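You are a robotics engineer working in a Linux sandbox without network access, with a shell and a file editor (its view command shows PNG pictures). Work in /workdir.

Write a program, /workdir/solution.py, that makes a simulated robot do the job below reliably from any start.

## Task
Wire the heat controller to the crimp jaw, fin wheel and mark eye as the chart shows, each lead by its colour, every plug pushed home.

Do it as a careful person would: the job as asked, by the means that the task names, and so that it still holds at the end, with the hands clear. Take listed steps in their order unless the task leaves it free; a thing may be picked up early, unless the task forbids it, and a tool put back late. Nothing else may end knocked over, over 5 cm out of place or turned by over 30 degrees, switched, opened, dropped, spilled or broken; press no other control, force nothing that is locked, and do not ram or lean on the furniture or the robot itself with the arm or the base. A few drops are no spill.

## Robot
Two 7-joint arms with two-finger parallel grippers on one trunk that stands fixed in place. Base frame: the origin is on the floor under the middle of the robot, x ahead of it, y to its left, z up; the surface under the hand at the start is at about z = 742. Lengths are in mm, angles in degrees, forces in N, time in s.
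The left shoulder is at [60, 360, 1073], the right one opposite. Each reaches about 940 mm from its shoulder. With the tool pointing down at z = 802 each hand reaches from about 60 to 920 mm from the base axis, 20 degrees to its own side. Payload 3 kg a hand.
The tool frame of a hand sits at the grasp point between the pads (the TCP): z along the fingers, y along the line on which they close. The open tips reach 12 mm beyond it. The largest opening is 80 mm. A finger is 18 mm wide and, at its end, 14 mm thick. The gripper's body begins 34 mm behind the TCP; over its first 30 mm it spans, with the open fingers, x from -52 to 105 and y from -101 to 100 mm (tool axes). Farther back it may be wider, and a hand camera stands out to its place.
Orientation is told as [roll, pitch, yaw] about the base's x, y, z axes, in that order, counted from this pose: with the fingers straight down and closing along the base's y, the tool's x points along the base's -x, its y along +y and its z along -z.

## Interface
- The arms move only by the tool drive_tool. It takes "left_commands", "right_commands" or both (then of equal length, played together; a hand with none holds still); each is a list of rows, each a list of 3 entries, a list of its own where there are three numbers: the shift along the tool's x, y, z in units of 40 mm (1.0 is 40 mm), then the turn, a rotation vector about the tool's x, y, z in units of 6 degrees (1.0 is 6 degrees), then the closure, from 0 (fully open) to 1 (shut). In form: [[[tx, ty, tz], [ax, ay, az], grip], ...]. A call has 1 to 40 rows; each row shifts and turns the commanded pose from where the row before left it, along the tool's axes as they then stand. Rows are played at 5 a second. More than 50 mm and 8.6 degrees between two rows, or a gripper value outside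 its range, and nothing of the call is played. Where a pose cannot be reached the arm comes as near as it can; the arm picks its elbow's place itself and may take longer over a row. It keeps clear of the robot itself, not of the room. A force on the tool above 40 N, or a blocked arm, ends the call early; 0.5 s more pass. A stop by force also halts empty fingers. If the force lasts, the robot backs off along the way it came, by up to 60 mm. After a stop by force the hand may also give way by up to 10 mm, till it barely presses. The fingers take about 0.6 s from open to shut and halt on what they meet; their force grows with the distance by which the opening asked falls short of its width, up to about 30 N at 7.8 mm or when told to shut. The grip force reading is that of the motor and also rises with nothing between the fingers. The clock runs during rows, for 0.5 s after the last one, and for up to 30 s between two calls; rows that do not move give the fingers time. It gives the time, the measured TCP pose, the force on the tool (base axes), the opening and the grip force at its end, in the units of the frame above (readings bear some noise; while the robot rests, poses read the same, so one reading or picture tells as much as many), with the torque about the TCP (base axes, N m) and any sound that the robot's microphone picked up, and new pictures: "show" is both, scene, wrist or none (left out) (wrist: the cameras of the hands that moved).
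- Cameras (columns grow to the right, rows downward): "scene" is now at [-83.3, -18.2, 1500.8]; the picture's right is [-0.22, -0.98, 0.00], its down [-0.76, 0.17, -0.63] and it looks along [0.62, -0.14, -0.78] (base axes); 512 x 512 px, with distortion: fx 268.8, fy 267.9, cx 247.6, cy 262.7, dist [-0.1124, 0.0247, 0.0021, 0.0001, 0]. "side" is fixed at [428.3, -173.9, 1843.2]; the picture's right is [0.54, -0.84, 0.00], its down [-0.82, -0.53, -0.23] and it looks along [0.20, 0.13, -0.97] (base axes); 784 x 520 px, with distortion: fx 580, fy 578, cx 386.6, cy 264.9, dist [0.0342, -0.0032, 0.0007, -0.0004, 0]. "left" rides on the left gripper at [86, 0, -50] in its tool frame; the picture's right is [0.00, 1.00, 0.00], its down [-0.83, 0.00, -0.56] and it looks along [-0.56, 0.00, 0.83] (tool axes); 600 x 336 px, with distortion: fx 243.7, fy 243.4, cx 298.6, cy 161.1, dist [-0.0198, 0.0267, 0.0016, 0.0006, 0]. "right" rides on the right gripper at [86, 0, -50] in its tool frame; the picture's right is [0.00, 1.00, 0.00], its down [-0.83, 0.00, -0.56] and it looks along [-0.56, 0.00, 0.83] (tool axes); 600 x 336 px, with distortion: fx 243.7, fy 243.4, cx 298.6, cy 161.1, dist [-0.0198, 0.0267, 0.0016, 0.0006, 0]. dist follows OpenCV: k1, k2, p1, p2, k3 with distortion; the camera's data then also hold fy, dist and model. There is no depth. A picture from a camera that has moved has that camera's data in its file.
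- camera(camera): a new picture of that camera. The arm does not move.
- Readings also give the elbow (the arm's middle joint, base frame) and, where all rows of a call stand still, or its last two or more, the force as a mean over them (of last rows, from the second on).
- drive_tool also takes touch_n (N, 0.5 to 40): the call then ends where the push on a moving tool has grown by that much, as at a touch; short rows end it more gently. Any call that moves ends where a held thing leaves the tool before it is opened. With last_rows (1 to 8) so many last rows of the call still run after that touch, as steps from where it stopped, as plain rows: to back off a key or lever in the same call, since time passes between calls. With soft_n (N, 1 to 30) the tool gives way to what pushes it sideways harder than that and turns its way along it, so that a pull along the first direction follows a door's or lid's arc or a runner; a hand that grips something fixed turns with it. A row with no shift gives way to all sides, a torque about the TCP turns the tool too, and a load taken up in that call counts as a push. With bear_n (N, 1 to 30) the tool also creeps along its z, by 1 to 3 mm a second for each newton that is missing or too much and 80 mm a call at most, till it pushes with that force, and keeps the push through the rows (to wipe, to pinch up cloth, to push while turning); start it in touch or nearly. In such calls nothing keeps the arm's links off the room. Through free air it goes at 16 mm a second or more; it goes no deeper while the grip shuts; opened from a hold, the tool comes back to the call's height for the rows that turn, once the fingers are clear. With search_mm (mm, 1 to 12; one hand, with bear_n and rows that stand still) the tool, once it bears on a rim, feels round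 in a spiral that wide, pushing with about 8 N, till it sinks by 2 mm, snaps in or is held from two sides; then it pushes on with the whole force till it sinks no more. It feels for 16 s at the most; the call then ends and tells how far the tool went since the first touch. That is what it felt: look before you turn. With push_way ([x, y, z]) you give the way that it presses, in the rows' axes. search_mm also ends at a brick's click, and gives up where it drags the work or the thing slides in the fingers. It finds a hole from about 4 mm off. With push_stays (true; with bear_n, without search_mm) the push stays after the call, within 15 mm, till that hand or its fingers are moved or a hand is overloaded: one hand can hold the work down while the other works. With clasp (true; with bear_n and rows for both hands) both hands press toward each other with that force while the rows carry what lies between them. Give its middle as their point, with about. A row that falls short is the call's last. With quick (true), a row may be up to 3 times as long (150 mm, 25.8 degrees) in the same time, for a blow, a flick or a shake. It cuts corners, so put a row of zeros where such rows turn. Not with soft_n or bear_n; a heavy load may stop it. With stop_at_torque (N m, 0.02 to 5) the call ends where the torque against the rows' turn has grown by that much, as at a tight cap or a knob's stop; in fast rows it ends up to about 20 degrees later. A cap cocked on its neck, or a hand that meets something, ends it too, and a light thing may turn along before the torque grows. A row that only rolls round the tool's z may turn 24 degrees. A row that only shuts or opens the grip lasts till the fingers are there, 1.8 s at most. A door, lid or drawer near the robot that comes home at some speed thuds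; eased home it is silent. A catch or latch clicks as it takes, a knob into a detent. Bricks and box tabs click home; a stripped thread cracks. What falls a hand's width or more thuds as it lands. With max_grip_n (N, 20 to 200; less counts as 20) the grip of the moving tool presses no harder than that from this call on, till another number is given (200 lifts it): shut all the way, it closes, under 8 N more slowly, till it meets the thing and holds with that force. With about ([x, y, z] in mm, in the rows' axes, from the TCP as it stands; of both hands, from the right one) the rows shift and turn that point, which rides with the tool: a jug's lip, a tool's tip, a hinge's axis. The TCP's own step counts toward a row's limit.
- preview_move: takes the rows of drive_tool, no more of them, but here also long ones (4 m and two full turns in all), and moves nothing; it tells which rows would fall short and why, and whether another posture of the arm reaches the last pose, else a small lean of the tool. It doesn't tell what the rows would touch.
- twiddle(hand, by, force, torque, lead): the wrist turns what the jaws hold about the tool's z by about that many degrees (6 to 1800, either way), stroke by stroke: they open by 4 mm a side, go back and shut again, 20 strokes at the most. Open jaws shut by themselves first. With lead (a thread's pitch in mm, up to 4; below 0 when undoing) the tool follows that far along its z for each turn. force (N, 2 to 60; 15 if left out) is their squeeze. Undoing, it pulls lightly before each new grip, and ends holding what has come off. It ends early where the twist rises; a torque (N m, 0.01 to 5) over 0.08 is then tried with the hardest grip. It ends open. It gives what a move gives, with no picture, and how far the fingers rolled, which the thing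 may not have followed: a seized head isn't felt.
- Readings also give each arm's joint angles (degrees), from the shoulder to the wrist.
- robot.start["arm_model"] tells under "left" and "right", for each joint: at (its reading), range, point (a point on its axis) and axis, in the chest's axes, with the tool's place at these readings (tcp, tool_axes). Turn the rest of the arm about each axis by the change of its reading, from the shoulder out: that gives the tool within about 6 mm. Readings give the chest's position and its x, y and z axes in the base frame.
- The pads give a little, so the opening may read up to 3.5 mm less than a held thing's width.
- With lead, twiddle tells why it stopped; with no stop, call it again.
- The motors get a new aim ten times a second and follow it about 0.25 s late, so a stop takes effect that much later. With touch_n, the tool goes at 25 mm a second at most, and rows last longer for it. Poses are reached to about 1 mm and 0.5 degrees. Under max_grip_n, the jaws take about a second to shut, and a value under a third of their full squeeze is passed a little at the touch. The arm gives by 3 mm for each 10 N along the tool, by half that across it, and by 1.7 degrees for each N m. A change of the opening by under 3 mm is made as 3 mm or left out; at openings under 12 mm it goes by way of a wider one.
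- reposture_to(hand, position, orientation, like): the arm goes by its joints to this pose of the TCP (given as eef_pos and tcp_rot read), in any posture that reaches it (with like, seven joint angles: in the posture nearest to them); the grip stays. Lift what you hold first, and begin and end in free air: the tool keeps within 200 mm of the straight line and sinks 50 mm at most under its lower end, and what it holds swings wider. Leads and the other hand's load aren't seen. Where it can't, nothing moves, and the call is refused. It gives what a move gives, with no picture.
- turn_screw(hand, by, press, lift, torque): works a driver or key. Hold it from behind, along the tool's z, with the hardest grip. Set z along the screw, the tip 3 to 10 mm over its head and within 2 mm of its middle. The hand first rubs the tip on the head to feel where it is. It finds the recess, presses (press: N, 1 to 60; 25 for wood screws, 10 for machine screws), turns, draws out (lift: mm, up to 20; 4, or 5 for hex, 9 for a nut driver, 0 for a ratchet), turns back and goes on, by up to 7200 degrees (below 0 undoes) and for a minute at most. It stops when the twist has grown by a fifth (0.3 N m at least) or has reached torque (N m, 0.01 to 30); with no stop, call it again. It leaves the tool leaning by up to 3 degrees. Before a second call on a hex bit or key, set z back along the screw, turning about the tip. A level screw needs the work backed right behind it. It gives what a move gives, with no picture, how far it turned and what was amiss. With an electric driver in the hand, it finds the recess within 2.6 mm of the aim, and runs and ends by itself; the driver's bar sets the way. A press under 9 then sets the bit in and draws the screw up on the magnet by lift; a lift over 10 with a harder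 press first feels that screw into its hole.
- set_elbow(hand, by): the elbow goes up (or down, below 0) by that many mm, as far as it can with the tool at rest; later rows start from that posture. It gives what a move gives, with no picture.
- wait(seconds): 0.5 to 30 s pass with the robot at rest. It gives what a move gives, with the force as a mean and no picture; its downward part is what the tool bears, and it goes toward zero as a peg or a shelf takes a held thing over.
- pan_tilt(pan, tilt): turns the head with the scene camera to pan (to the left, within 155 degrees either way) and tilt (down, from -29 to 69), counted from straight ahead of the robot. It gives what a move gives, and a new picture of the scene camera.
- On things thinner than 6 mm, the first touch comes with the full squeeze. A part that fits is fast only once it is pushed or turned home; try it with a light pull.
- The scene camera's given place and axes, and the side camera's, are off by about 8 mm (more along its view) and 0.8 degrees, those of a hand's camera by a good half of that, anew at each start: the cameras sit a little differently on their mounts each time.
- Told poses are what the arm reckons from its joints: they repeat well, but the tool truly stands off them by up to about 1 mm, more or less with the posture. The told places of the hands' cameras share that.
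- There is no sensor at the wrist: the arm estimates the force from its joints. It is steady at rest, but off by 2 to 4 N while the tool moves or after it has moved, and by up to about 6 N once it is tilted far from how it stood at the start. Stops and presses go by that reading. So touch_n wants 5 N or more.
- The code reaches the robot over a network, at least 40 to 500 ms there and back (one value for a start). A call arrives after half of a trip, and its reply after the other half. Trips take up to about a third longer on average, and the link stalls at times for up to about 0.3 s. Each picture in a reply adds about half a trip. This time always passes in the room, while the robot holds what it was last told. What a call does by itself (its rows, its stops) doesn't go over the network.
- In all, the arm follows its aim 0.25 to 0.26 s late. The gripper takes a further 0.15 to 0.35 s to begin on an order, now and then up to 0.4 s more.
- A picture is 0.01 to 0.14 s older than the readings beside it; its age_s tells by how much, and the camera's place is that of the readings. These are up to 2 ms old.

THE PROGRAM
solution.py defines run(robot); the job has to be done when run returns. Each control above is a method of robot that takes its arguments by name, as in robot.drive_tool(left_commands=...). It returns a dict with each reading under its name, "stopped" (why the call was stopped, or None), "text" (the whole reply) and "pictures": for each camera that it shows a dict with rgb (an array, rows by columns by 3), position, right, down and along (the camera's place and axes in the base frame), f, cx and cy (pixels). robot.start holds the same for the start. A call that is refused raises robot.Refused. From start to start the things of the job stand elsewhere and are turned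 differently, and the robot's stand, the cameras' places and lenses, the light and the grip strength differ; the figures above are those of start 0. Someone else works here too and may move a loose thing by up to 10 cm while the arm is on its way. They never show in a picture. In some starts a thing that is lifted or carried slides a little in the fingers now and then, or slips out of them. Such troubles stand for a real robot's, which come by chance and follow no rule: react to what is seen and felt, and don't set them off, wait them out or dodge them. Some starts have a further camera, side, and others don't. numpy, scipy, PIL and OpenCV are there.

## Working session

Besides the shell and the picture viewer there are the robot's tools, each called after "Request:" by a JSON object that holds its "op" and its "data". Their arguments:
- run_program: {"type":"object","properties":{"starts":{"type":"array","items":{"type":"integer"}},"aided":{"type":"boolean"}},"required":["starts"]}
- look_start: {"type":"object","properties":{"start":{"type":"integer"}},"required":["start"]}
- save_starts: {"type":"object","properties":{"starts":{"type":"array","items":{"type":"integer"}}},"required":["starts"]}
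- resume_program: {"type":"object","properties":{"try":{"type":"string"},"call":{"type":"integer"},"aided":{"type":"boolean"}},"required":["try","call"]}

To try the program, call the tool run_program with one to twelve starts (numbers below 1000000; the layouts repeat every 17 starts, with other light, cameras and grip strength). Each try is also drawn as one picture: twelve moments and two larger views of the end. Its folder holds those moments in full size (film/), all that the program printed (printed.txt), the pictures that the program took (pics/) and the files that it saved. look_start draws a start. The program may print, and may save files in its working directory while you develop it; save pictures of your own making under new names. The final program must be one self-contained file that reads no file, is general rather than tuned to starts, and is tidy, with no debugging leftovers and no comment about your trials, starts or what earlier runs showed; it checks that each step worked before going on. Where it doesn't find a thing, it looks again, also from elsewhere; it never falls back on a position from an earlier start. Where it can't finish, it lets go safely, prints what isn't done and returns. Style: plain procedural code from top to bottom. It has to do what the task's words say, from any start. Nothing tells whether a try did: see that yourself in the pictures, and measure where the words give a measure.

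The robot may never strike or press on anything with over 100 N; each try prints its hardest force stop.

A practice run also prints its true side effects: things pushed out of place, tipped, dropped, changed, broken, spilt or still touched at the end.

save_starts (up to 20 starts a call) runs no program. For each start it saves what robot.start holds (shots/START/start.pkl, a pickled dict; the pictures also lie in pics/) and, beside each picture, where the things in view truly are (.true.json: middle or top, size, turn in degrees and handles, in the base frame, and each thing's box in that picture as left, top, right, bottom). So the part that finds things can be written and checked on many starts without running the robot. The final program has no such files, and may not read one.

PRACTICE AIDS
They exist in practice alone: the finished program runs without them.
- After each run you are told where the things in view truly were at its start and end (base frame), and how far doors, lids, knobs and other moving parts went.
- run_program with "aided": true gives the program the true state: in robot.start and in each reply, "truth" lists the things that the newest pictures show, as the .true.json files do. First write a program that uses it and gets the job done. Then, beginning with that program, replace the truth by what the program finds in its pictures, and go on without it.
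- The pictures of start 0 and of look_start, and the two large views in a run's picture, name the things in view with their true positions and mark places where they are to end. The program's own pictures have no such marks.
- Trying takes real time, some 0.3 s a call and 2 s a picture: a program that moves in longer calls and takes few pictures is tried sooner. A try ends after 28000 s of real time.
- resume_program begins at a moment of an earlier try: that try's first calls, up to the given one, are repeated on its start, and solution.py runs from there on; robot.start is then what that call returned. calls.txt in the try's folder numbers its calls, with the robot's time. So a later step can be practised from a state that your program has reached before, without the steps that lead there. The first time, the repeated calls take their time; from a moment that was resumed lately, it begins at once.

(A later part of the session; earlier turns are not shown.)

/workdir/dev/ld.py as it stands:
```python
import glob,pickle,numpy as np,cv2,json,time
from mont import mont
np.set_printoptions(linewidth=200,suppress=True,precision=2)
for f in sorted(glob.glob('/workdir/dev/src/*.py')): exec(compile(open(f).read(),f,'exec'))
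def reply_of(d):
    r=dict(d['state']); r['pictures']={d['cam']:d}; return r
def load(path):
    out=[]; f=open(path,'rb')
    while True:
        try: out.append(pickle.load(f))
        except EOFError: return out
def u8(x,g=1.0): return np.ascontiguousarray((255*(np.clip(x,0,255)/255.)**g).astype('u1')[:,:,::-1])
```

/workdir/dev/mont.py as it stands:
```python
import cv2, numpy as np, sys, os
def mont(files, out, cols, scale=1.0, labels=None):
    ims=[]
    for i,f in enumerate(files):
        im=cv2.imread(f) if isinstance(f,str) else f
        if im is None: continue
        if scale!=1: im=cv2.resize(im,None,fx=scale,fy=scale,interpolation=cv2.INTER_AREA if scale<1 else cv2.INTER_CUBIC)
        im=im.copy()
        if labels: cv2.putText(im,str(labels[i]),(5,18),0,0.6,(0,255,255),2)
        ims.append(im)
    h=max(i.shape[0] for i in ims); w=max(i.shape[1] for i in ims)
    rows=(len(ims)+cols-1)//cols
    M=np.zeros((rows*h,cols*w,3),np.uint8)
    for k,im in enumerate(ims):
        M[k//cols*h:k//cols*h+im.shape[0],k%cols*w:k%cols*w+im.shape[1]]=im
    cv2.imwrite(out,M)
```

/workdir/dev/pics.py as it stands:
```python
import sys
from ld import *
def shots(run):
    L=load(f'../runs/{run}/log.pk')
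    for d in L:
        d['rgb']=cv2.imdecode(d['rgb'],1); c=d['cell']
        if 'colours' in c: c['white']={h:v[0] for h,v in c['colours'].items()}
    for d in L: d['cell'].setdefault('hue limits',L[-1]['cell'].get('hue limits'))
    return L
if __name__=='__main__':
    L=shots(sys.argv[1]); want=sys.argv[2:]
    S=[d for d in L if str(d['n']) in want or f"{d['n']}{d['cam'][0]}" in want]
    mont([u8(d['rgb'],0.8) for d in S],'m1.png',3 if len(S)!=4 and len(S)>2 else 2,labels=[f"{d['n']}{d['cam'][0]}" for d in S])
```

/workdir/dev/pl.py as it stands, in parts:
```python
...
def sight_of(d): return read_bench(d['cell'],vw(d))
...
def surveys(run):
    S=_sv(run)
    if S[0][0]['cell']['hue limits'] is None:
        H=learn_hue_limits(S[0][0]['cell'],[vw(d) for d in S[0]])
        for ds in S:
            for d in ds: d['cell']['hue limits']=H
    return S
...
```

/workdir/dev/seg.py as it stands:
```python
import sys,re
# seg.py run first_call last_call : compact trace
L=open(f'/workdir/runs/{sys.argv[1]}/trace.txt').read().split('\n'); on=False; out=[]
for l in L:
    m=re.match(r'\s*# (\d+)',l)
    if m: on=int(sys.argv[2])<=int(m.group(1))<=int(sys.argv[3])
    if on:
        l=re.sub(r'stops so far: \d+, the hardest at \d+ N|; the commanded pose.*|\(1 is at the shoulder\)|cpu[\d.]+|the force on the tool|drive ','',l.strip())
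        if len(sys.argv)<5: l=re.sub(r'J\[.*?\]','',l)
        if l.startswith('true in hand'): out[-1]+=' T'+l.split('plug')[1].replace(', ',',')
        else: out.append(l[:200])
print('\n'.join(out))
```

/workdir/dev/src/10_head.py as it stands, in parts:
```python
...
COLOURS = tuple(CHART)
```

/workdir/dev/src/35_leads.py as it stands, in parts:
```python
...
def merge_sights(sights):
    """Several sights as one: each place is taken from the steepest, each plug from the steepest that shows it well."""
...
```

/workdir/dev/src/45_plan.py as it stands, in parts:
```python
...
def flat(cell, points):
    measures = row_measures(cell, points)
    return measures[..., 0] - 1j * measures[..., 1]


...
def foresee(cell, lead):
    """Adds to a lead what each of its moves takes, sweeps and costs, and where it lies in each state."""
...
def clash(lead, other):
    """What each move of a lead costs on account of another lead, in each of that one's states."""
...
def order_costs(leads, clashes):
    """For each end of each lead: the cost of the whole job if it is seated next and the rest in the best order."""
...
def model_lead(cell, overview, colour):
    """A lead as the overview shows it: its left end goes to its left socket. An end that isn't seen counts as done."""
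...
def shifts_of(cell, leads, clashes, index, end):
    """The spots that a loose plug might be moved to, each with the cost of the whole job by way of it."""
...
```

View /workdir/runs/016_start118/film.png

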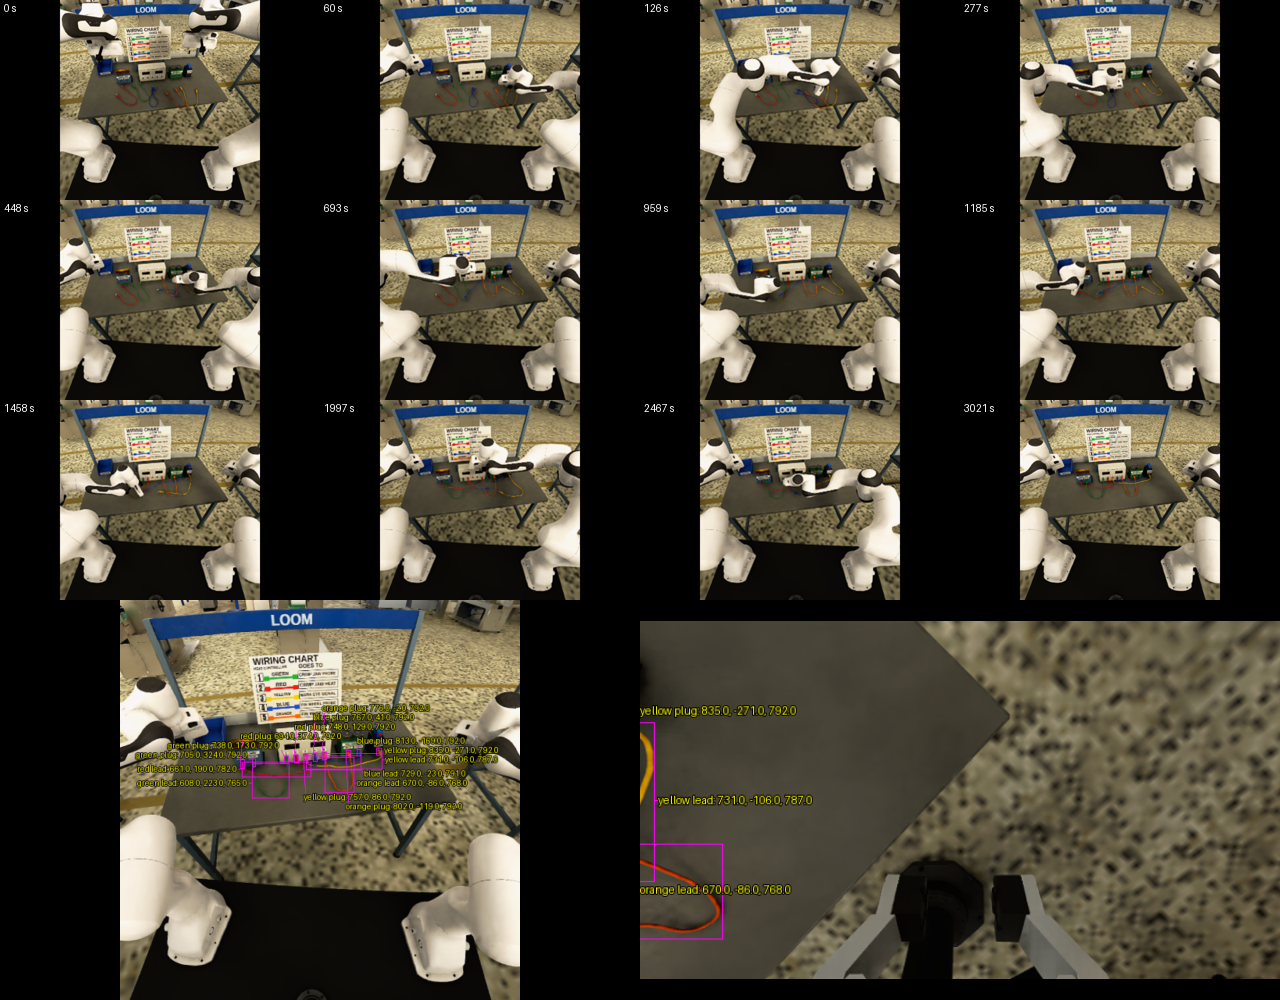

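```bash
cd /workdir/dev; cat top.py; cat > ml.sh <<'E'
#!/bin/sh
# compact move list
grep -E "< choose_move|preview|< shift_plug|< plug_in|> shift_plug|< take |< carry False|press_again \[|laden_side \[" ../runs/$1/trace.txt | grep -v "every row is in reach" | sed -E 's/ +/ /g; s/cpu.*//; s/\(1 is at the shoulder\)//; s/, 7[0-9][0-9]\.[0-9]//g; s/\.[0-9]+([],}])/\1/g; s/, /,/g' | awk '/preview/{n++; next} /choose_move/{printf "\n%d %s", k++, substr($0,16); n=0; next} /> shift_plug/{printf " [%d unreach] %s %s %s %s", n,substr($3,1,1),$5,$6,$7; next} {printf " %s", substr($0,4)}'; echo
E
chmod +x ml.sh; ./ml.sh 016_start118
```

```text
import sys,re
from pics import *
def topdown(ds,step=2.0,rights=(-500,480),outs=(-40,360)):
    c=ds[0]['cell']
    grid=plane_grid(row_place(c,0,0,5),rightward(c['yaw']),-ahead(c['yaw']),np.arange(*rights,step),np.arange(*outs,step))
    out=np.zeros(grid.shape,np.float32); best=np.full(grid.shape[:2],1e9)
    for d in ds:
        v=make_view(d,c['mount'][d['cam']]); im,ins=rectify(v,v['rgb'],grid)
        im=im*(90/c['white'][d['cam']]); dist=np.linalg.norm(grid-v['place'],axis=2)+1e6*~ins
        m=(dist<best)&ins; out[m]=im[m]; best=np.minimum(best,dist)
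    return u8(out,0.8)
def surveys(run):
    L=shots(run); by={}
    for d in L: by.setdefault(d['n'],[]).append(d)
    S=[ds for n,ds in by.items() if len(ds)==2 and ds[0]['cell'].get('white')]
    if 'failures' not in S[0][0]['cell']: return S
    R=[]
    for ds in S:
        l=[d for d in ds if d['cam']=='left'][0]; second=row_measures(l['cell'],np.array(l['position']))[0]>-195
        if second and R and len(R[-1])==2: R[-1]=R[-1]+ds
        else: R.append(ds)
    return R
if __name__=='__main__':
    S=surveys(sys.argv[1]); idx=[int(a) for a in sys.argv[2:]] or range(min(len(S),18))
    moves=[]; import re as _re
    L=open(f'../runs/{sys.argv[1]}/trace.txt').read().split('\n'); n=0
    for l in L:
        m=_re.match(r'\s*# (\d+)',l)
        if m: n=int(m.group(1))
        if l.startswith(' < choose_move ['): moves.append((n,l))
    def pic(ds):
        im=topdown(ds); c=ds[0]['cell']; px=lambda p:tuple(int(v) for v in (row_measures(c,np.array([p[0],p[1],0.]))[:2]+[500,40])/2)
        for n,l in moves:
            if 0<=n-ds[-1]['n']<=4:
                a=[float(v) for v in _re.search(r'<(-?\d+),(-?\d+)',l[3:]).groups()]; sp=_re.search(r'place:\[([-\d.]+), ([-\d.]+)',l)
                b=[float(v) for v in sp.groups()] if sp else socket_place(c,tuple(_re.search(r',\[([a-z ]+),(\w+)\]',l).groups()))
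                cv2.arrowedLine(im,px(a),px(b),(255,0,255) if sp else (255,255,0),1,cv2.LINE_AA,tipLength=.1)
        return im
    mont([pic(S[i]) for i in idx if i<len(S)],'m1.png',3,labels=[f"{i}:#{S[i][0]['n']}" for i in idx]); print(len(S))

0 [y<689,-180,24;1.28>,[controller,3],{place:[708,-249],yaw:-2}]  [0 unreach] r way(d5 c5 [684,-182,24,20]->[703,-249,-2,20]) take 13.30  shift_plug True 
1 [b<652,62,-19;1.25>,[fin wheel,probe],{place:[620,31],yaw:-7}]  [0 unreach] l way(d154 c184 [503,92,2,20]->[565,-109,82,20]) take 2.70  shift_plug True 
2 [b<608,38,69;1.25>,[controller,4],{place:[686,128],yaw:21}]  [0 unreach] l way(d5 c21 [605,32,68,35]->[681,126,21,35]) take 13.30  shift_plug True 
3 [y<665,-323,-6;1.27>,[mark eye,signal],None]  take 13.70  plug_in True 
4 [b<683,128,31;1.29>,[controller,4],{place:[636,93],yaw:13}]  [0 unreach] l way(d10 c11 [674,122,30,20]->[626,91,13,20]) take 13.30  shift_plug True 
5 [o<663,-132,24;1.28>,[fin wheel,heat],None]  take 13.30  plug_in True 
6 [o<611,-33,72;1.22>,[controller,5],None]  take 13.70  plug_in True 
7 [b<663,44,-4;1.27>,[fin wheel,probe],None]  take 13.70  plug_in True 
8 [b<649,13,88;1.27>,[controller,4],{place:[643,60],yaw:45}]  [1 unreach] l way(d98 c163 [657,-85,104,20]->[582,-15,60,20]) take 3.00  laden_side [0,-0,0]  laden_side [0,-0,0]  laden_side [0,-0,0]  laden_side [0,-0,0]  shift_plug True 
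9 [y<745,-213,30;1.28>,[controller,3],{place:[697,-198],yaw:49}]  [0 unreach] r way(d5 c6 [740,-215,29,20]->[694,-202,49,20]) take 13.30  shift_plug True 
10 [g<712,198,24;1.31>,[controller,1],None]  take 13.30  plug_in True 
11 [g<670,252,49;1.31>,[crimp jaw,probe],{place:[560,449],yaw:47}]  [0 unreach] l way(d42 c44 [640,222,33,20]->[530,420,32,20]) take 3.00  shift_plug True 
12 [r<660,352,51;1.31>,[controller,2],None]  take 13.70  plug_in True 
13 [g<542,377,94;1.15>,[crimp jaw,probe],{place:[611,343],yaw:39}]  [0 unreach] l way(d66 c309 [539,310,83,35]->[556,307,29,35]) take 3.40  shift_plug True 
14 [g<604,348,59;1.30>,[crimp jaw,probe],None]  take 14.40  plug_in False 
15 [g<604,352,60;1.30>,[crimp jaw,probe],None]  take 14.40  plug_in False 
16 [r<611,359,59;0.73>,[crimp jaw,heat],{place:[571,399],yaw:47}] 
17 [r<712,91,1;0.67>,[crimp jaw,heat],{place:[632,246],yaw:-78}] 
18 [g<602,354,65;1.31>,[crimp jaw,probe],{place:[559,321],yaw:48}]  [0 unreach] l way(d5 c20 [601,350,64,20]->[556,317,48,20]) take None  shift_plug False 
19 [r<611,359,59;0.71>,[crimp jaw,heat],{place:[548,370],yaw:49}] 
20 [g<602,352,65;1.31>,[crimp jaw,probe],{place:[549,365],yaw:48}]  [0 unreach] l way(d-11 c39 [608,364,64,20]->[557,373,48,20]) take None  shift_plug False 
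21 [g<602,354,65;1.31>,[crimp jaw,probe],{place:[549,367],yaw:48}]  [0 unreach] l way(d42 c123 [583,318,49,20]->[520,337,33,20]) take 3.40  shift_plug True 
22 [r<608,398,101;1.29>,[crimp jaw,heat],{place:[605,373],yaw:42}]  [0 unreach] l way(d5 c17 [595,389,85,20]->[601,369,42,20]) take 13.30  shift_plug True 
23 [r<613,378,65;1.30>,[crimp jaw,heat],None]  take 13.70  plug_in True 
24 [g<723,203,-23;1.32>,[crimp jaw,probe],{place:[600,397],yaw:41}]  [0 unreach] l way(d58 c72 [670,227,-30,35]->[554,363,31,35]) take 3.40  shift_plug True 
25 [g<600,401,58;1.27>,[crimp jaw,probe],None]  take 13.70  plug_in True 
26 [y<700,-191,57;1.29>,[controller,3],{place:[624,13],yaw:52}]  [0 unreach] r way(d5 c11 [698,-195,56,20]->[621,9,52,20]) take 13.30  shift_plug True 
27 [b<592,192,120;1.15>,[controller,4],{place:[574,114],yaw:94}]  [0 unreach] l way(d5 c167 [595,187,120,-20]->[574,109,94,-20]) take 13.70  carry False  shift_plug False 
28 [b<586,176,123;1.28>,[controller,4],{place:[582,77],yaw:99}]  [0 unreach] l way(d5 c147 [589,170,-56,35]->[583,72,-80,35]) take None  shift_plug False 
29 [b<585,174,124;1.29>,[controller,4],{place:[582,75],yaw:100}]  [0 unreach] l way(d-11 c178 [580,182,124,-20]->[580,86,100,-20]) take None  shift_plug False 
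30 [b<586,174,124;1.29>,[controller,4],{place:[587,52],yaw:103}]  [0 unreach] l way(d5 c260 [588,169,-55,35]->[588,47,-76,35]) take None  shift_plug False 
31 [b<585,176,124;1.29>,[controller,4],{place:[577,100],yaw:96}]  [0 unreach] l way(d-11 c283 [579,183,124,20]->[576,111,96,20]) take 13.70  carry False  shift_plug False 
32 [b<575,165,131;1.28>,[controller,4],{place:[589,45],yaw:104}]  [0 unreach] l way(d-11 c155 [568,173,134,35]->[586,56,104,35]) take 14.10  carry False  shift_plug False 
33 [b<579,152,140;1.29>,[controller,4],{place:[671,-74],yaw:-74}]  [0 unreach] l way(d-11 c132 [570,158,141,20]->[674,-84,285,20]) take 13.30  shift_plug True 
34 [b<671,-51,-61;1.27>,[controller,4],None]  take None  plug_in False 
35 [b<672,-52,-63;1.27>,[controller,4],{place:[664,-176],yaw:-53}]  [0 unreach] r way(d106 c182 [634,45,-93,0]->[562,-197,-13,0]) take 0.00  shift_plug False 
36 [y<624,6,91;1.21>,[controller,3],{place:[728,-70],yaw:36}]  [0 unreach] r way(d90 c127 [623,-84,79,20]->[655,-123,26,20]) take 3.00  shift_plug True 
37 [y<727,-76,46;1.24>,[controller,3],{place:[594,18],yaw:56}]  [0 unreach] r way(d42 c56 [689,-110,42,20]->[569,-14,46,20]) take 3.00  shift_plug True 
38 [y<611,9,82;1.27>,[controller,3],{place:[637,-181],yaw:55}]  [0 unreach] r way(d5 c17 [610,3,84,20]->[634,-185,56,20]) take 13.70  shift_plug True 
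39 [y<631,-179,53;1.29>,[controller,3],{place:[696,-189],yaw:48}]  [0 unreach] r way(d5 c11 [628,-184,53,20]->[692,-193,48,20]) take 13.30  shift_plug True 
40 [y<695,-189,41;1.28>,[controller,3],{place:[705,-235],yaw:53}]  [0 unreach] r way(d-11 c24 [702,-181,41,20]->[712,-226,53,20]) take 13.30  shift_plug True 
41 [y<703,-233,43;1.28>,[controller,3],{place:[650,-243],yaw:62}]  [0 unreach] r way(d5 c9 [699,-236,42,20]->[648,-248,62,20]) take 13.30  shift_plug True 
42 [y<650,-244,60;1.28>,[controller,3],{place:[640,-197],yaw:57}]  [0 unreach] r way(d5 c12 [647,-249,59,20]->[637,-201,57,20]) take 13.30  shift_plug True 
43 [y<641,-197,56;1.28>,[controller,3],{place:[705,-232],yaw:53}]  [0 unreach] r way(d5 c11 [637,-201,56,20]->[702,-236,53,20]) take 13.30  shift_plug True 
44 [y<702,-231,44;1.28>,[controller,3],{place:[654,-265],yaw:65}]  [0 unreach] r way(d-11 c25 [710,-223,43,20]->[659,-255,65,20]) take 13.30  shift_plug True 
45 [b<668,-52,-62;1.26>,[controller,4],{place:[637,-181],yaw:-53}]  [0 unreach] r way(d74 c90 [635,13,-63,20]->[592,-122,-53,20]) take 0.00  shift_plug False 
46 [b<669,-52,-62;1.27>,[controller,4],{place:[597,6],yaw:-85}]  [0 unreach] r way(d58 c102 [642,-0,-63,20]->[592,64,-85,20]) take 2.70  laden_side [1,0,0]  shift_plug True 
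47 [y<653,-264,64;1.27>,[controller,3],None] 
48 [y<653,-264,64;1.28>,[controller,3],{place:[674,-87],yaw:45}]  [0 unreach] r way(d5 c13 [651,-269,63,20]->[671,-91,45,20]) take 13.30  shift_plug True 
49 [y<674,-88,45;1.28>,[controller,3],None]  take 13.70  plug_in True 
50 [b<596,43,-107;1.26>,[controller,4],{place:[599,-5],yaw:-83}]  [8 unreach] l way(d5 c49 [598,46,65,20]->[599,-0,96,20]) take 13.70  shift_plug True 
51 [b<598,-2,-78;1.27>,[controller,4],{place:[626,3],yaw:-85}]  [0 unreach] l way(d5 c22 [598,1,-84,20]->[626,8,-85,20]) take 14.40  shift_plug True 
52 [b<625,1,-80;1.26>,[controller,4],{place:[649,30],yaw:104}]  [3 unreach] l way(d0 c76 [626,1,98,-20]->[649,30,-75,-20]) take None  shift_plug False 
53 [b<625,1,-77;1.27>,[controller,4],{place:[649,31],yaw:104}]  [1 unreach] l way(d42 c93 [620,42,97,20]->[659,-9,-75,20]) take 0.00  shift_plug False 
54 [b<626,2,-77;1.27>,[controller,4],{place:[646,-91],yaw:-70}]  [0 unreach] r way(d58 c90 [619,59,-91,0]->[628,-36,-80,0]) take 2.30  carry False  shift_plug False 
55 [b<631,-70,-84;1.25>,[controller,4],{place:[634,-167],yaw:-56}]  [0 unreach] r way(d5 c22 [631,-65,-84,20]->[631,-163,-56,20]) take 13.30  carry False  shift_plug False 
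56 [b<631,-76,-67;1.25>,[controller,4],None]  take 13.70  plug_in True 
```

```bash
cd /workdir/dev; python top.py 016_start118 0 1 2 3 4 5 6 7 8 9 10 12
```

```text
58
```

View /workdir/dev/m1.png

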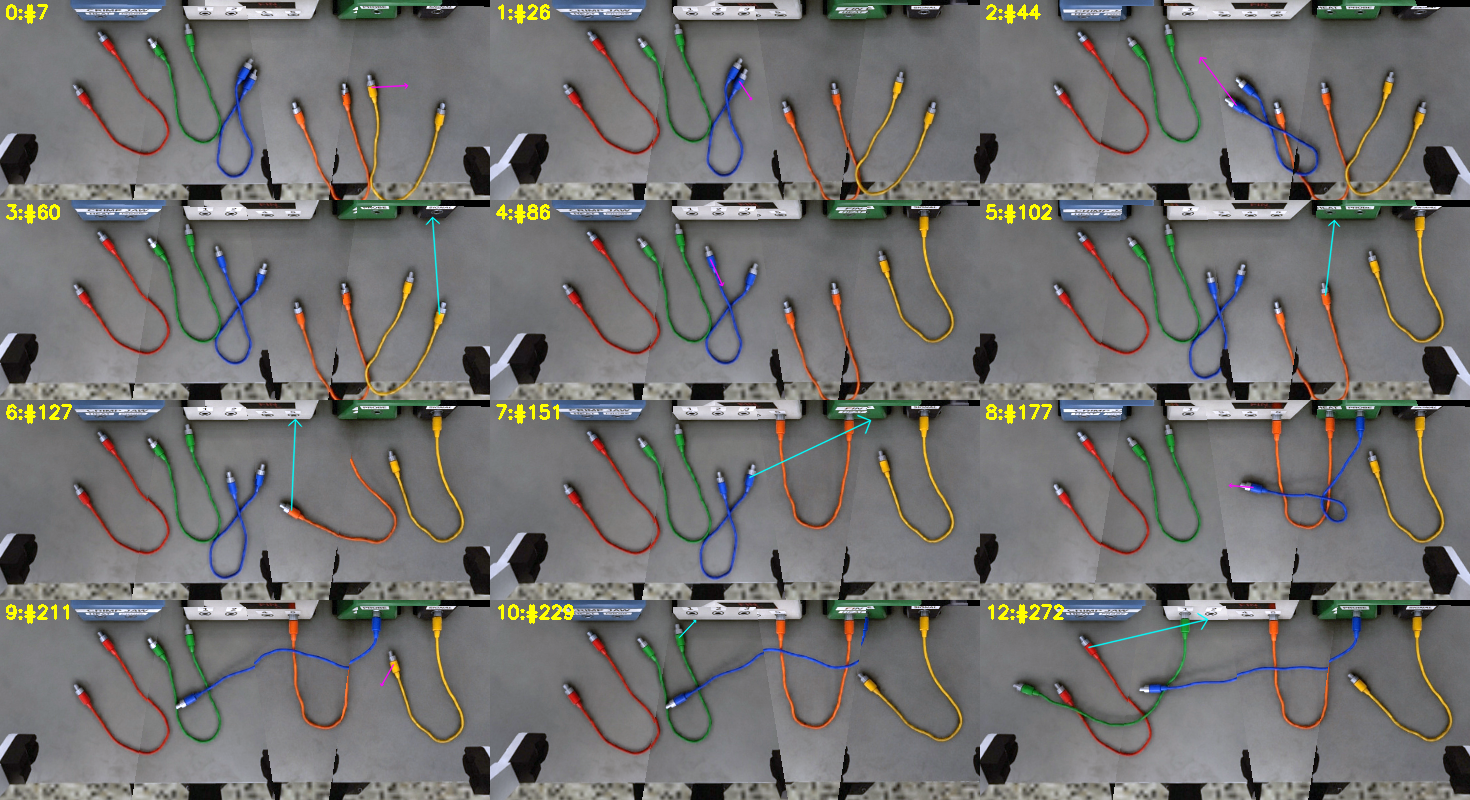

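```bash
cd /workdir/dev; python top.py 016_start118 13 14 22 26 27 33 34 36 45 50 54 57; ls -d ../runs/*start16 ../runs/*start33 ../runs/*start50
```

```text
58
../runs/006_start16
../runs/012_start33ls: cannot access '../runs/*start50': No such file or directory
```

View /workdir/dev/m1.png

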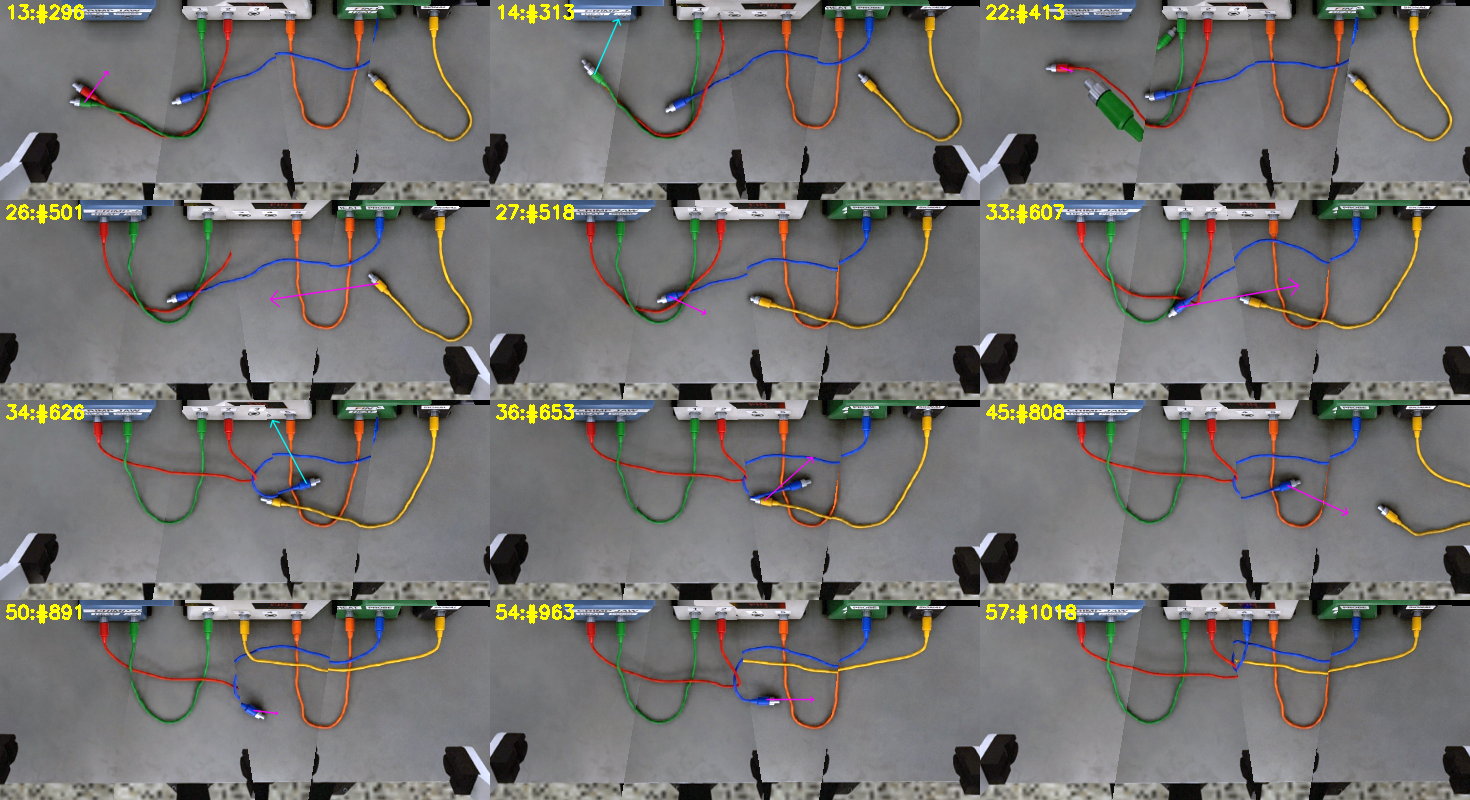

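```bash
cd /workdir/dev; python seg.py 016_start118 396 414 | cut -c1-170; python - <<'E'
import sys
sys.argv=['x']
from pics import *
L=shots('016_start118'); print([(d['n'],d['cam'][0]) for d in L if 180<d['n']<212 or 395<d['n']<418])
E
```

```text
# 396 1123.2 l [598.2,347.1,963.3,11.9,22.1] F[1.4,-0.1,-2.3] o80.2  r [679.5,-34.6,963.8,12.1,22.1] F[-0.1,0.0,0.9] o79.8 
# 397 1125.4 l [608.8,154.5,963.5,11.9,22.1] F[-1.6,-1.7,-2.1] o80.2  r [691.3,-236.8,964.5,12.1,22.1] F[0.6,0.5,-0.2] o79.8 
> choose_move
< choose_move [g<602,354,65;1.31>,[crimp jaw,probe],{place:[549.5, 367.8, 755.7],yaw:48.57}] 
# 398 1129.4 r [559.6,-519.7,999.3,-35.1,19.9] F[0.6,0.1,-0.6] o79.8 
> look_closely  left g<602,354,65;1.31>
# 399 1132.0 l [568.7,331.0,873.7,11.9,26.9] F[1.4,-1.4,0.5] o80.2 
< look_closely [sight(g<604,355,64;1.33> b<580,172,128;1.33>),g<604,355,64;1.33>] 
# 400 preview every row is in reach
> shift_plug  left g<604,355,64;1.33> way(d42 c123 [583.6, 318.3, 763.2, 49.4, 20.0]->[520.3, 337.9, 763.2, 33.6, 20.0])
> take  left g<604,355,64;1.33> [583.6, 318.3, 763.2, 49.4, 20.0] 15.00 {place:[583.6, 318.3, 755.7],yaw:49.42,distance:42.00}
# 401 1136.0 l [583.8,318.5,788.8,49.5,20.1] F[0.8,-2.0,-2.8] o14.8 
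# 402 1137.0 l [584.9,318.7,779.6,49.4,20.1] F[0.5,-1.7,-0.2] o14.8 
> lower_fingers  left [584.0, 317.9, 763.2, 49.4, 20.0] True 4.50
# 403 1139.4 l [584.7,318.6,762.4,49.4,20.1] F[1.3,-1.7,-0.8] o14.8  stopped in row 8 (left hand):  changed by as much as was asked
# 404 1140.2 l [583.9,317.5,762.4,49.5,20.1] F[1.2,-0.4,-0.8] o14.8 
< lower_fingers True 
# 405 1141.4 l [583.8,317.5,762.4,49.5,20.1] F[1.3,-0.4,-0.8] o3.4 
# 406 1142.2 l [583.8,317.5,762.4,49.5,20.1] F[1.3,-0.4,-0.8] o3.4 
< take 3.40 
> carry
# 407 1151.2 l [520.1,337.6,776.0,33.8,20.0] F[0.1,-1.3,-0.1] o3.4 
< carry True 
> lay_down  left 42.00
# 408 1152.6 l [520.6,338.1,764.2,33.8,20.0] F[-0.7,-0.5,-0.6] o3.4 
# 409 1153.8 l [520.7,338.3,763.0,33.8,20.0] F[0.1,-1.2,-0.1] o41.4 
# 410 1158.8 l [519.7,337.3,857.6,33.8,20.0] F[1.3,-1.9,-3.5] o41.4 
> laden_side  left
< laden_side None 
< lay_down None 
< shift_plug True 
# 411 1164.0 l [519.8,337.4,963.6,33.8,20.0] F[0.5,-1.7,-5.2] o41.4 
# 412 1165.3 l [598.8,345.5,963.4,12.0,21.9] F[-2.4,-0.1,-3.0] o41.4 
# 413 1169.1 l [606.9,306.6,962.9,12.0,22.0] F[0.9,-1.5,-2.0] o79.4  r [687.5,-73.3,963.3,12.1,21.9] F[-0.5,0.3,1.0] o79.8 
# 414 1171.4 l [617.5,114.2,963.3,12.1,22.0] F[2.4,0.4,-2.2] o79.4  r [699.6,-275.4,963.6,12.1,21.9] F[-0.9,0.7,0.2] o79.8  heard: thud
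> choose_move
< choose_move [r<608,398,101;1.29>,[crimp jaw,heat],{place:[605.6, 373.1, 755.7],yaw:42.10}] 
[(181, 'l'), (184, 'l'), (193, 'l'), (194, 'l'), (197, 'l'), (198, 'l'), (201, 'l'), (202, 'l'), (205, 'l'), (206, 'l'), (211, 'r'), (211, 'l'), (396, 'r'), (396, 'l'), (397, 'r'), (397, 'l'), (399, 'l'), (401, 'l'), (410, 'l'), (413, 'r'), (413, 'l'), (414, 'r'), (414, 'l'), (417, 'l')]
```

```bash
cd /workdir/dev; python pics.py 016_start118 401 410 413l 184 193 194 197 201 206; grep -c thud ../runs/01[3-6]*/trace.txt
```

```text
../runs/013_start24/trace.txt:1
../runs/013_start26/trace.txt:0
../runs/013_start32/trace.txt:0
../runs/013_start35/trace.txt:0
../runs/013_start40/trace.txt:0
../runs/013_start46/trace.txt:0
../runs/015_start34/trace.txt:0
../runs/015_start37/trace.txt:0
../runs/015_start39/trace.txt:0
../runs/015_start41/trace.txt:0
../runs/015_start43/trace.txt:0
../runs/015_start47/trace.txt:0
../runs/015_start48/trace.txt:0
../runs/015_start49/trace.txt:0
../runs/016_start100/trace.txt:0
../runs/016_start104/trace.txt:0
../runs/016_start109/trace.txt:0
../runs/016_start111/trace.txt:0
../runs/016_start115/trace.txt:0
../runs/016_start118/trace.txt:2
```

View /workdir/dev/m1.png

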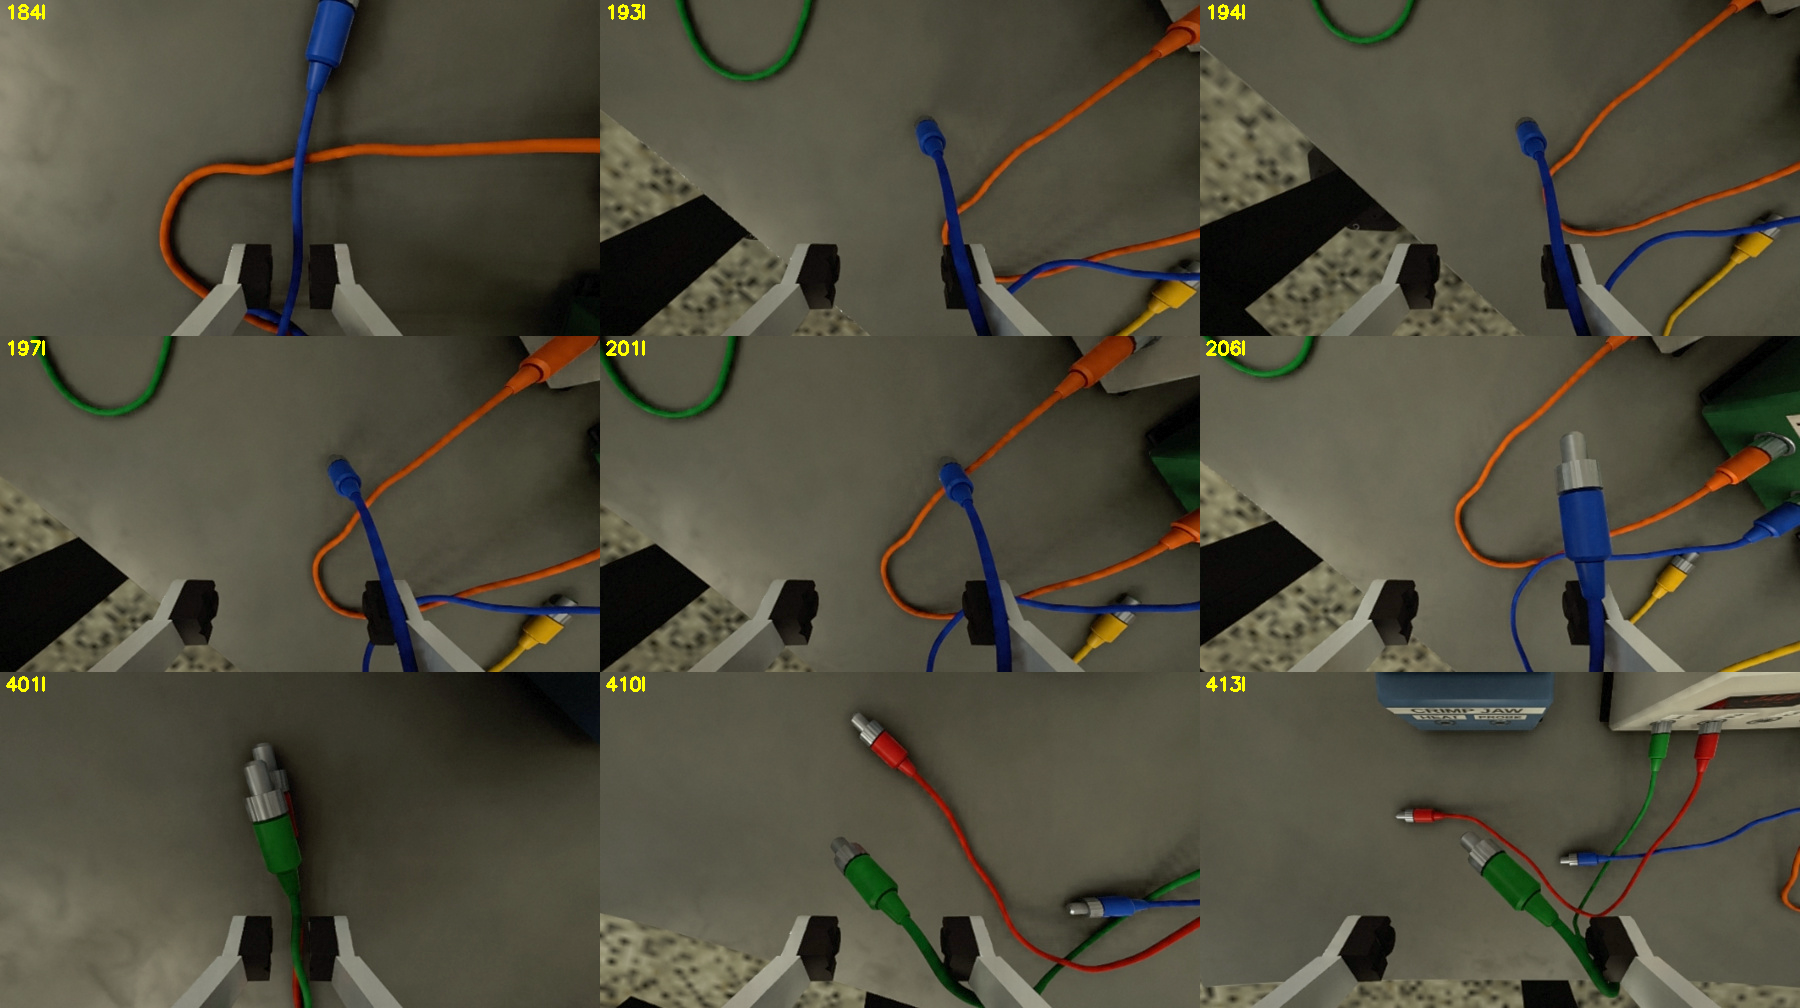

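```bash
cd /workdir/dev; cat pl.py mv.py ls3.py
```

```text
from top import *
def vw(d):
    c=dict(d['cell']); c['reply']=reply_of(d); return view_of(c,d['cam'])
def sight_of(d): return read_bench(d['cell'],vw(d))
_sv=surveys
def surveys(run):
    S=_sv(run)
    if S[0][0]['cell']['hue limits'] is None:
        H=learn_hue_limits(S[0][0]['cell'],[vw(d) for d in S[0]])
        for ds in S:
            for d in ds: d['cell']['hue limits']=H
    return S
BGR={'green':(0,255,0),'red':(0,0,255),'yellow':(0,255,255),'blue':(255,120,0),'orange':(0,140,255)}
def plan_pic(ds,step=2.0):
    c=dict(ds[0]['cell']); c.setdefault('failures',[]); c['shifts']={k:v if isinstance(v,list) else [] for k,v in c.get('shifts',dict.fromkeys(COLOURS,0)).items()}
    ov=merge_sights([sight_of(d) for d in ds]); t=time.time(); mv=choose_move(c,ov); t=time.time()-t
    leads=[foresee(c,model_lead(c,ov,k)) for k in COLOURS]; cl={(i,j):clash(a,b) for i,a in enumerate(leads) for j,b in enumerate(leads) if i!=j}
    im=topdown(ds,step,(-520,480),(-60,400)); px=lambda z:(int((z.real+520)/step),int((-z.imag+60)/step))
    C=order_costs(leads,cl)
    for i,l in enumerate(leads):
        for p in leg_points(l['lay']).ravel(): cv2.circle(im,px(p),1,(255,255,255),-1)
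        for e in l['plugs']: cv2.putText(im,f"{C[i,e]:.1f}{'!'*int(l['awkward'][e])}",px(l['lay']['ends'][e]+30j-20),0,.35,BGR[l['colour']],1)
    if mv:
        a=flat(c,mv[0]['place']); b=flat(c,mv[2]['place'] if mv[2] else socket_place(c,mv[1])); cv2.arrowedLine(im,px(a),px(b),(255,0,255) if mv[2] else (255,255,0),2,tipLength=.1)
    print(round(t,1),{l['colour']:l['under'] for l in leads if l['under']}); return im
if __name__=='__main__':
    J=[a.split(':') for a in sys.argv[1:]]; mont([plan_pic(surveys(r)[int(k)]) for r,k in J],'m1.png',3,labels=sys.argv[1:])
def explain(ds):
    c=dict(ds[0]['cell']); c.setdefault('failures',[]); c['shifts']={k:v if isinstance(v,list) else [] for k,v in c.get('shifts',dict.fromkeys(COLOURS,0)).items()}
    ov=merge_sights([sight_of(d) for d in ds]); leads=[foresee(c,model_lead(c,ov,k)) for k in COLOURS]; cl={(i,j):clash(a,b) for i,a in enumerate(leads) for j,b in enumerate(leads) if i!=j}
    out=[]
    while any(l['state']!=3 for l in leads):
        C=order_costs(leads,cl); i,e=np.unravel_index(np.argmin(C),C.shape); l=leads[i]; m=MOVES.index((l['state'],e)); t=l['takes'][:,m]
        out.append(f"{l['colour'][0]}{'LR'[e]}({t[0].real:.0f},{-t[0].imag:.0f},{np.angle(t[1]/1j,deg=True):.0f}) own{l['own'][m]:.1f} "+''.join(f"{leads[j]['colour'][0]}{cl[i,j][m,leads[j]['state']]:.1f}" for j in range(5) if j!=i and cl[i,j][m,leads[j]['state']]>.1))
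        l['state']|=1<<e
    print('; '.join(out))
from pl import *
for a in sys.argv[1:]:
    r,k=a.split(':'); S=surveys(r)
    for k in (range(len(S)-1) if k=='*' else [int(k)]):
        ds=S[k]; c=dict(ds[0]['cell']); c['shifts']={k:v if isinstance(v,list) else [] for k,v in c['shifts'].items()}
        ov=merge_sights([sight_of(d) for d in ds]); leads=[foresee(c,model_lead(c,ov,k)) for k in COLOURS]
        W=[(l['colour'][0]+'LR'[e],float(w[2])) for l in leads for e in l['plugs'] for w in weaves_at(c,leads,ov['crossings'],l,e)]
        if a[-1]=='*':
            if any(w[1]<0 for w in W): print(r,k,W)
            continue
        m=choose_move(c,ov); print(r,k,m[0]['colour'],np.round(flat(c,m[0]['place'])),np.round(flat(c,m[2]['place'])) if m[2] else m[1],W)
from pl import *
ims=[]
for a in sys.argv[1:]:
    r,ns=a.split(':'); L=shots(r)
    for n in ns.split(','):
        d=[d for d in L if d['n']==int(n)][0]; im=u8(d['rgb'],.7)[140:,150:450].copy(); cv2.putText(im,r[-2:]+':'+n,(2,14),0,.5,(0,255,255),1); ims.append(im)
mont(ims,'m1.png',5)
```

```bash
cd /workdir/dev; cat > mv2.py <<'E'
from pl import *
import ld
for a in sys.argv[1:]:
    r,ks=a.split(':'); S=surveys(r)
    for k in map(int,ks.split(',')):
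        ds=S[k]; c=dict(ds[0]['cell']); c['seated']=set(c['seated'])
        ov=merge_sights([sight_of(dict(d,cell=c)) for d in ds]); leads=[foresee(c,model_lead(c,ov,k)) for k in COLOURS]
        cl={(i,j):clash(a,b) for i,a in enumerate(leads) for j,b in enumerate(leads) if i!=j}; C=order_costs(leads,cl)
        last={}; oc=order_costs
        def spy(*a):
            v=oc(*a); last['v']=v.min(); return v
        ld.order_costs=spy; out=[]
        for i,l in enumerate(leads):
            for e,p in l['plugs'].items():
                o=[(cost,last['v'],sp) for cost,sp in shifts_of(c,leads,cl,i,e)]
                s=f"{l['colour'][0]}{'LR'[e]}{'!'*int(l['awkward'][e])} {C[i,e]:.1f}"
                if o:
                    b=min(o,key=lambda x:x[0]); z=flat(c,b[2]['place']); s+=f" sh {b[0]:.1f}(rest {b[1]:.1f} @{z.real:.0f},{-z.imag:.0f})"
                out.append(s)
        ld.order_costs=oc; print(k,' | '.join(out))
E
python mv2.py 016_start118:8,9,10,12,26,27,36,38,39,40,41,45
```

```text
8 gL 9.3 sh 9.1(rest 7.3 @-307,103) | gR 9.0 sh 9.6(rest 7.3 @-50,103) | rL 12.5 sh 12.1(rest 10.4 @-455,131) | rR 11.1 sh 10.8(rest 9.3 @-287,103) | yL 16.3 sh 9.9(rest 8.0 @287,131) | bL! 9.0 sh 8.4(rest 6.9 @-1,131)
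9 gL 12.8 sh 11.9(rest 7.5 @-284,131) | gR 11.8 sh 10.9(rest 6.0 @-1,159) | rL 16.8 sh 13.4(rest 11.5 @-455,131) | rR 13.9 sh 12.4(rest 10.3 @-263,103) | yL 16.0 sh 11.0(rest 9.3 @263,131) | bL! 10.1 sh 13.4(rest 8.0 @-4,187)
10 gL 11.7 sh 10.8(rest 6.4 @-283,131) | gR 10.7 sh 9.9(rest 5.0 @-1,159) | rL 15.6 sh 12.4(rest 10.4 @-455,131) | rR 12.7 sh 11.5(rest 9.2 @-263,103) | yL 16.1 sh 11.9(rest 9.5 @41,159) | bL! 9.0 sh 12.1(rest 6.5 @-3,187)
12 gL 7.5 sh 11.3(rest 8.1 @-384,103) | rL 16.0 sh 13.1(rest 10.3 @-357,103) | rR 7.7 sh 11.3(rest 9.2 @-283,103) | yL 11.4 sh 8.4(rest 6.1 @281,187) | bL! 8.8 sh 9.0(rest 4.9 @-82,159)
26 yL 12.8 sh 9.4(rest 7.0 @41,159) | bL! 6.5 sh 8.4(rest 2.6 @-69,187)
27 yL 12.1 sh 10.8(rest 5.8 @141,131) | bL! 5.8 sh 8.6(rest 2.6 @-69,187)
36 yL 14.6 sh 9.7(rest 3.9 @145,75) | bL! 2.5 sh 10.5(rest 2.2 @235,159)
38 yL 14.6 sh 10.6(rest 3.3 @234,187) | bL! 2.5 sh 10.8(rest 2.2 @235,159)
39 yL 12.1 sh 8.2(rest 2.8 @255,131) | bL! 2.5 sh 10.6(rest 2.5 @42,187)
40 yL 12.1 sh 8.9(rest 3.3 @301,131) | bL! 2.5 sh 10.7(rest 2.5 @42,187)
41 yL 12.1 sh 9.3(rest 3.7 @298,187) | bL! 2.5 sh 10.6(rest 2.2 @235,187)
45 yL 12.1 sh 11.5(rest 2.7 @246,131) | bL! 2.5 sh 11.2(rest 2.2 @234,187)
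```

```bash
cd /workdir/dev; python top.py 012_start33 0 1 2 3 4 5 6 7 8; cat ../runs/012_start33/printed.txt | tail -2
```

```text
15
10 seated; sh:yR+ sh:gL+ sh:bL+ pl:gL+ sh:rL+ pl:oR+ pl:oR+ pl:bL+ pl:gL+ pl:bR+ pl:rL+ pl:rL+ pl:yR+ pl:yR+
```

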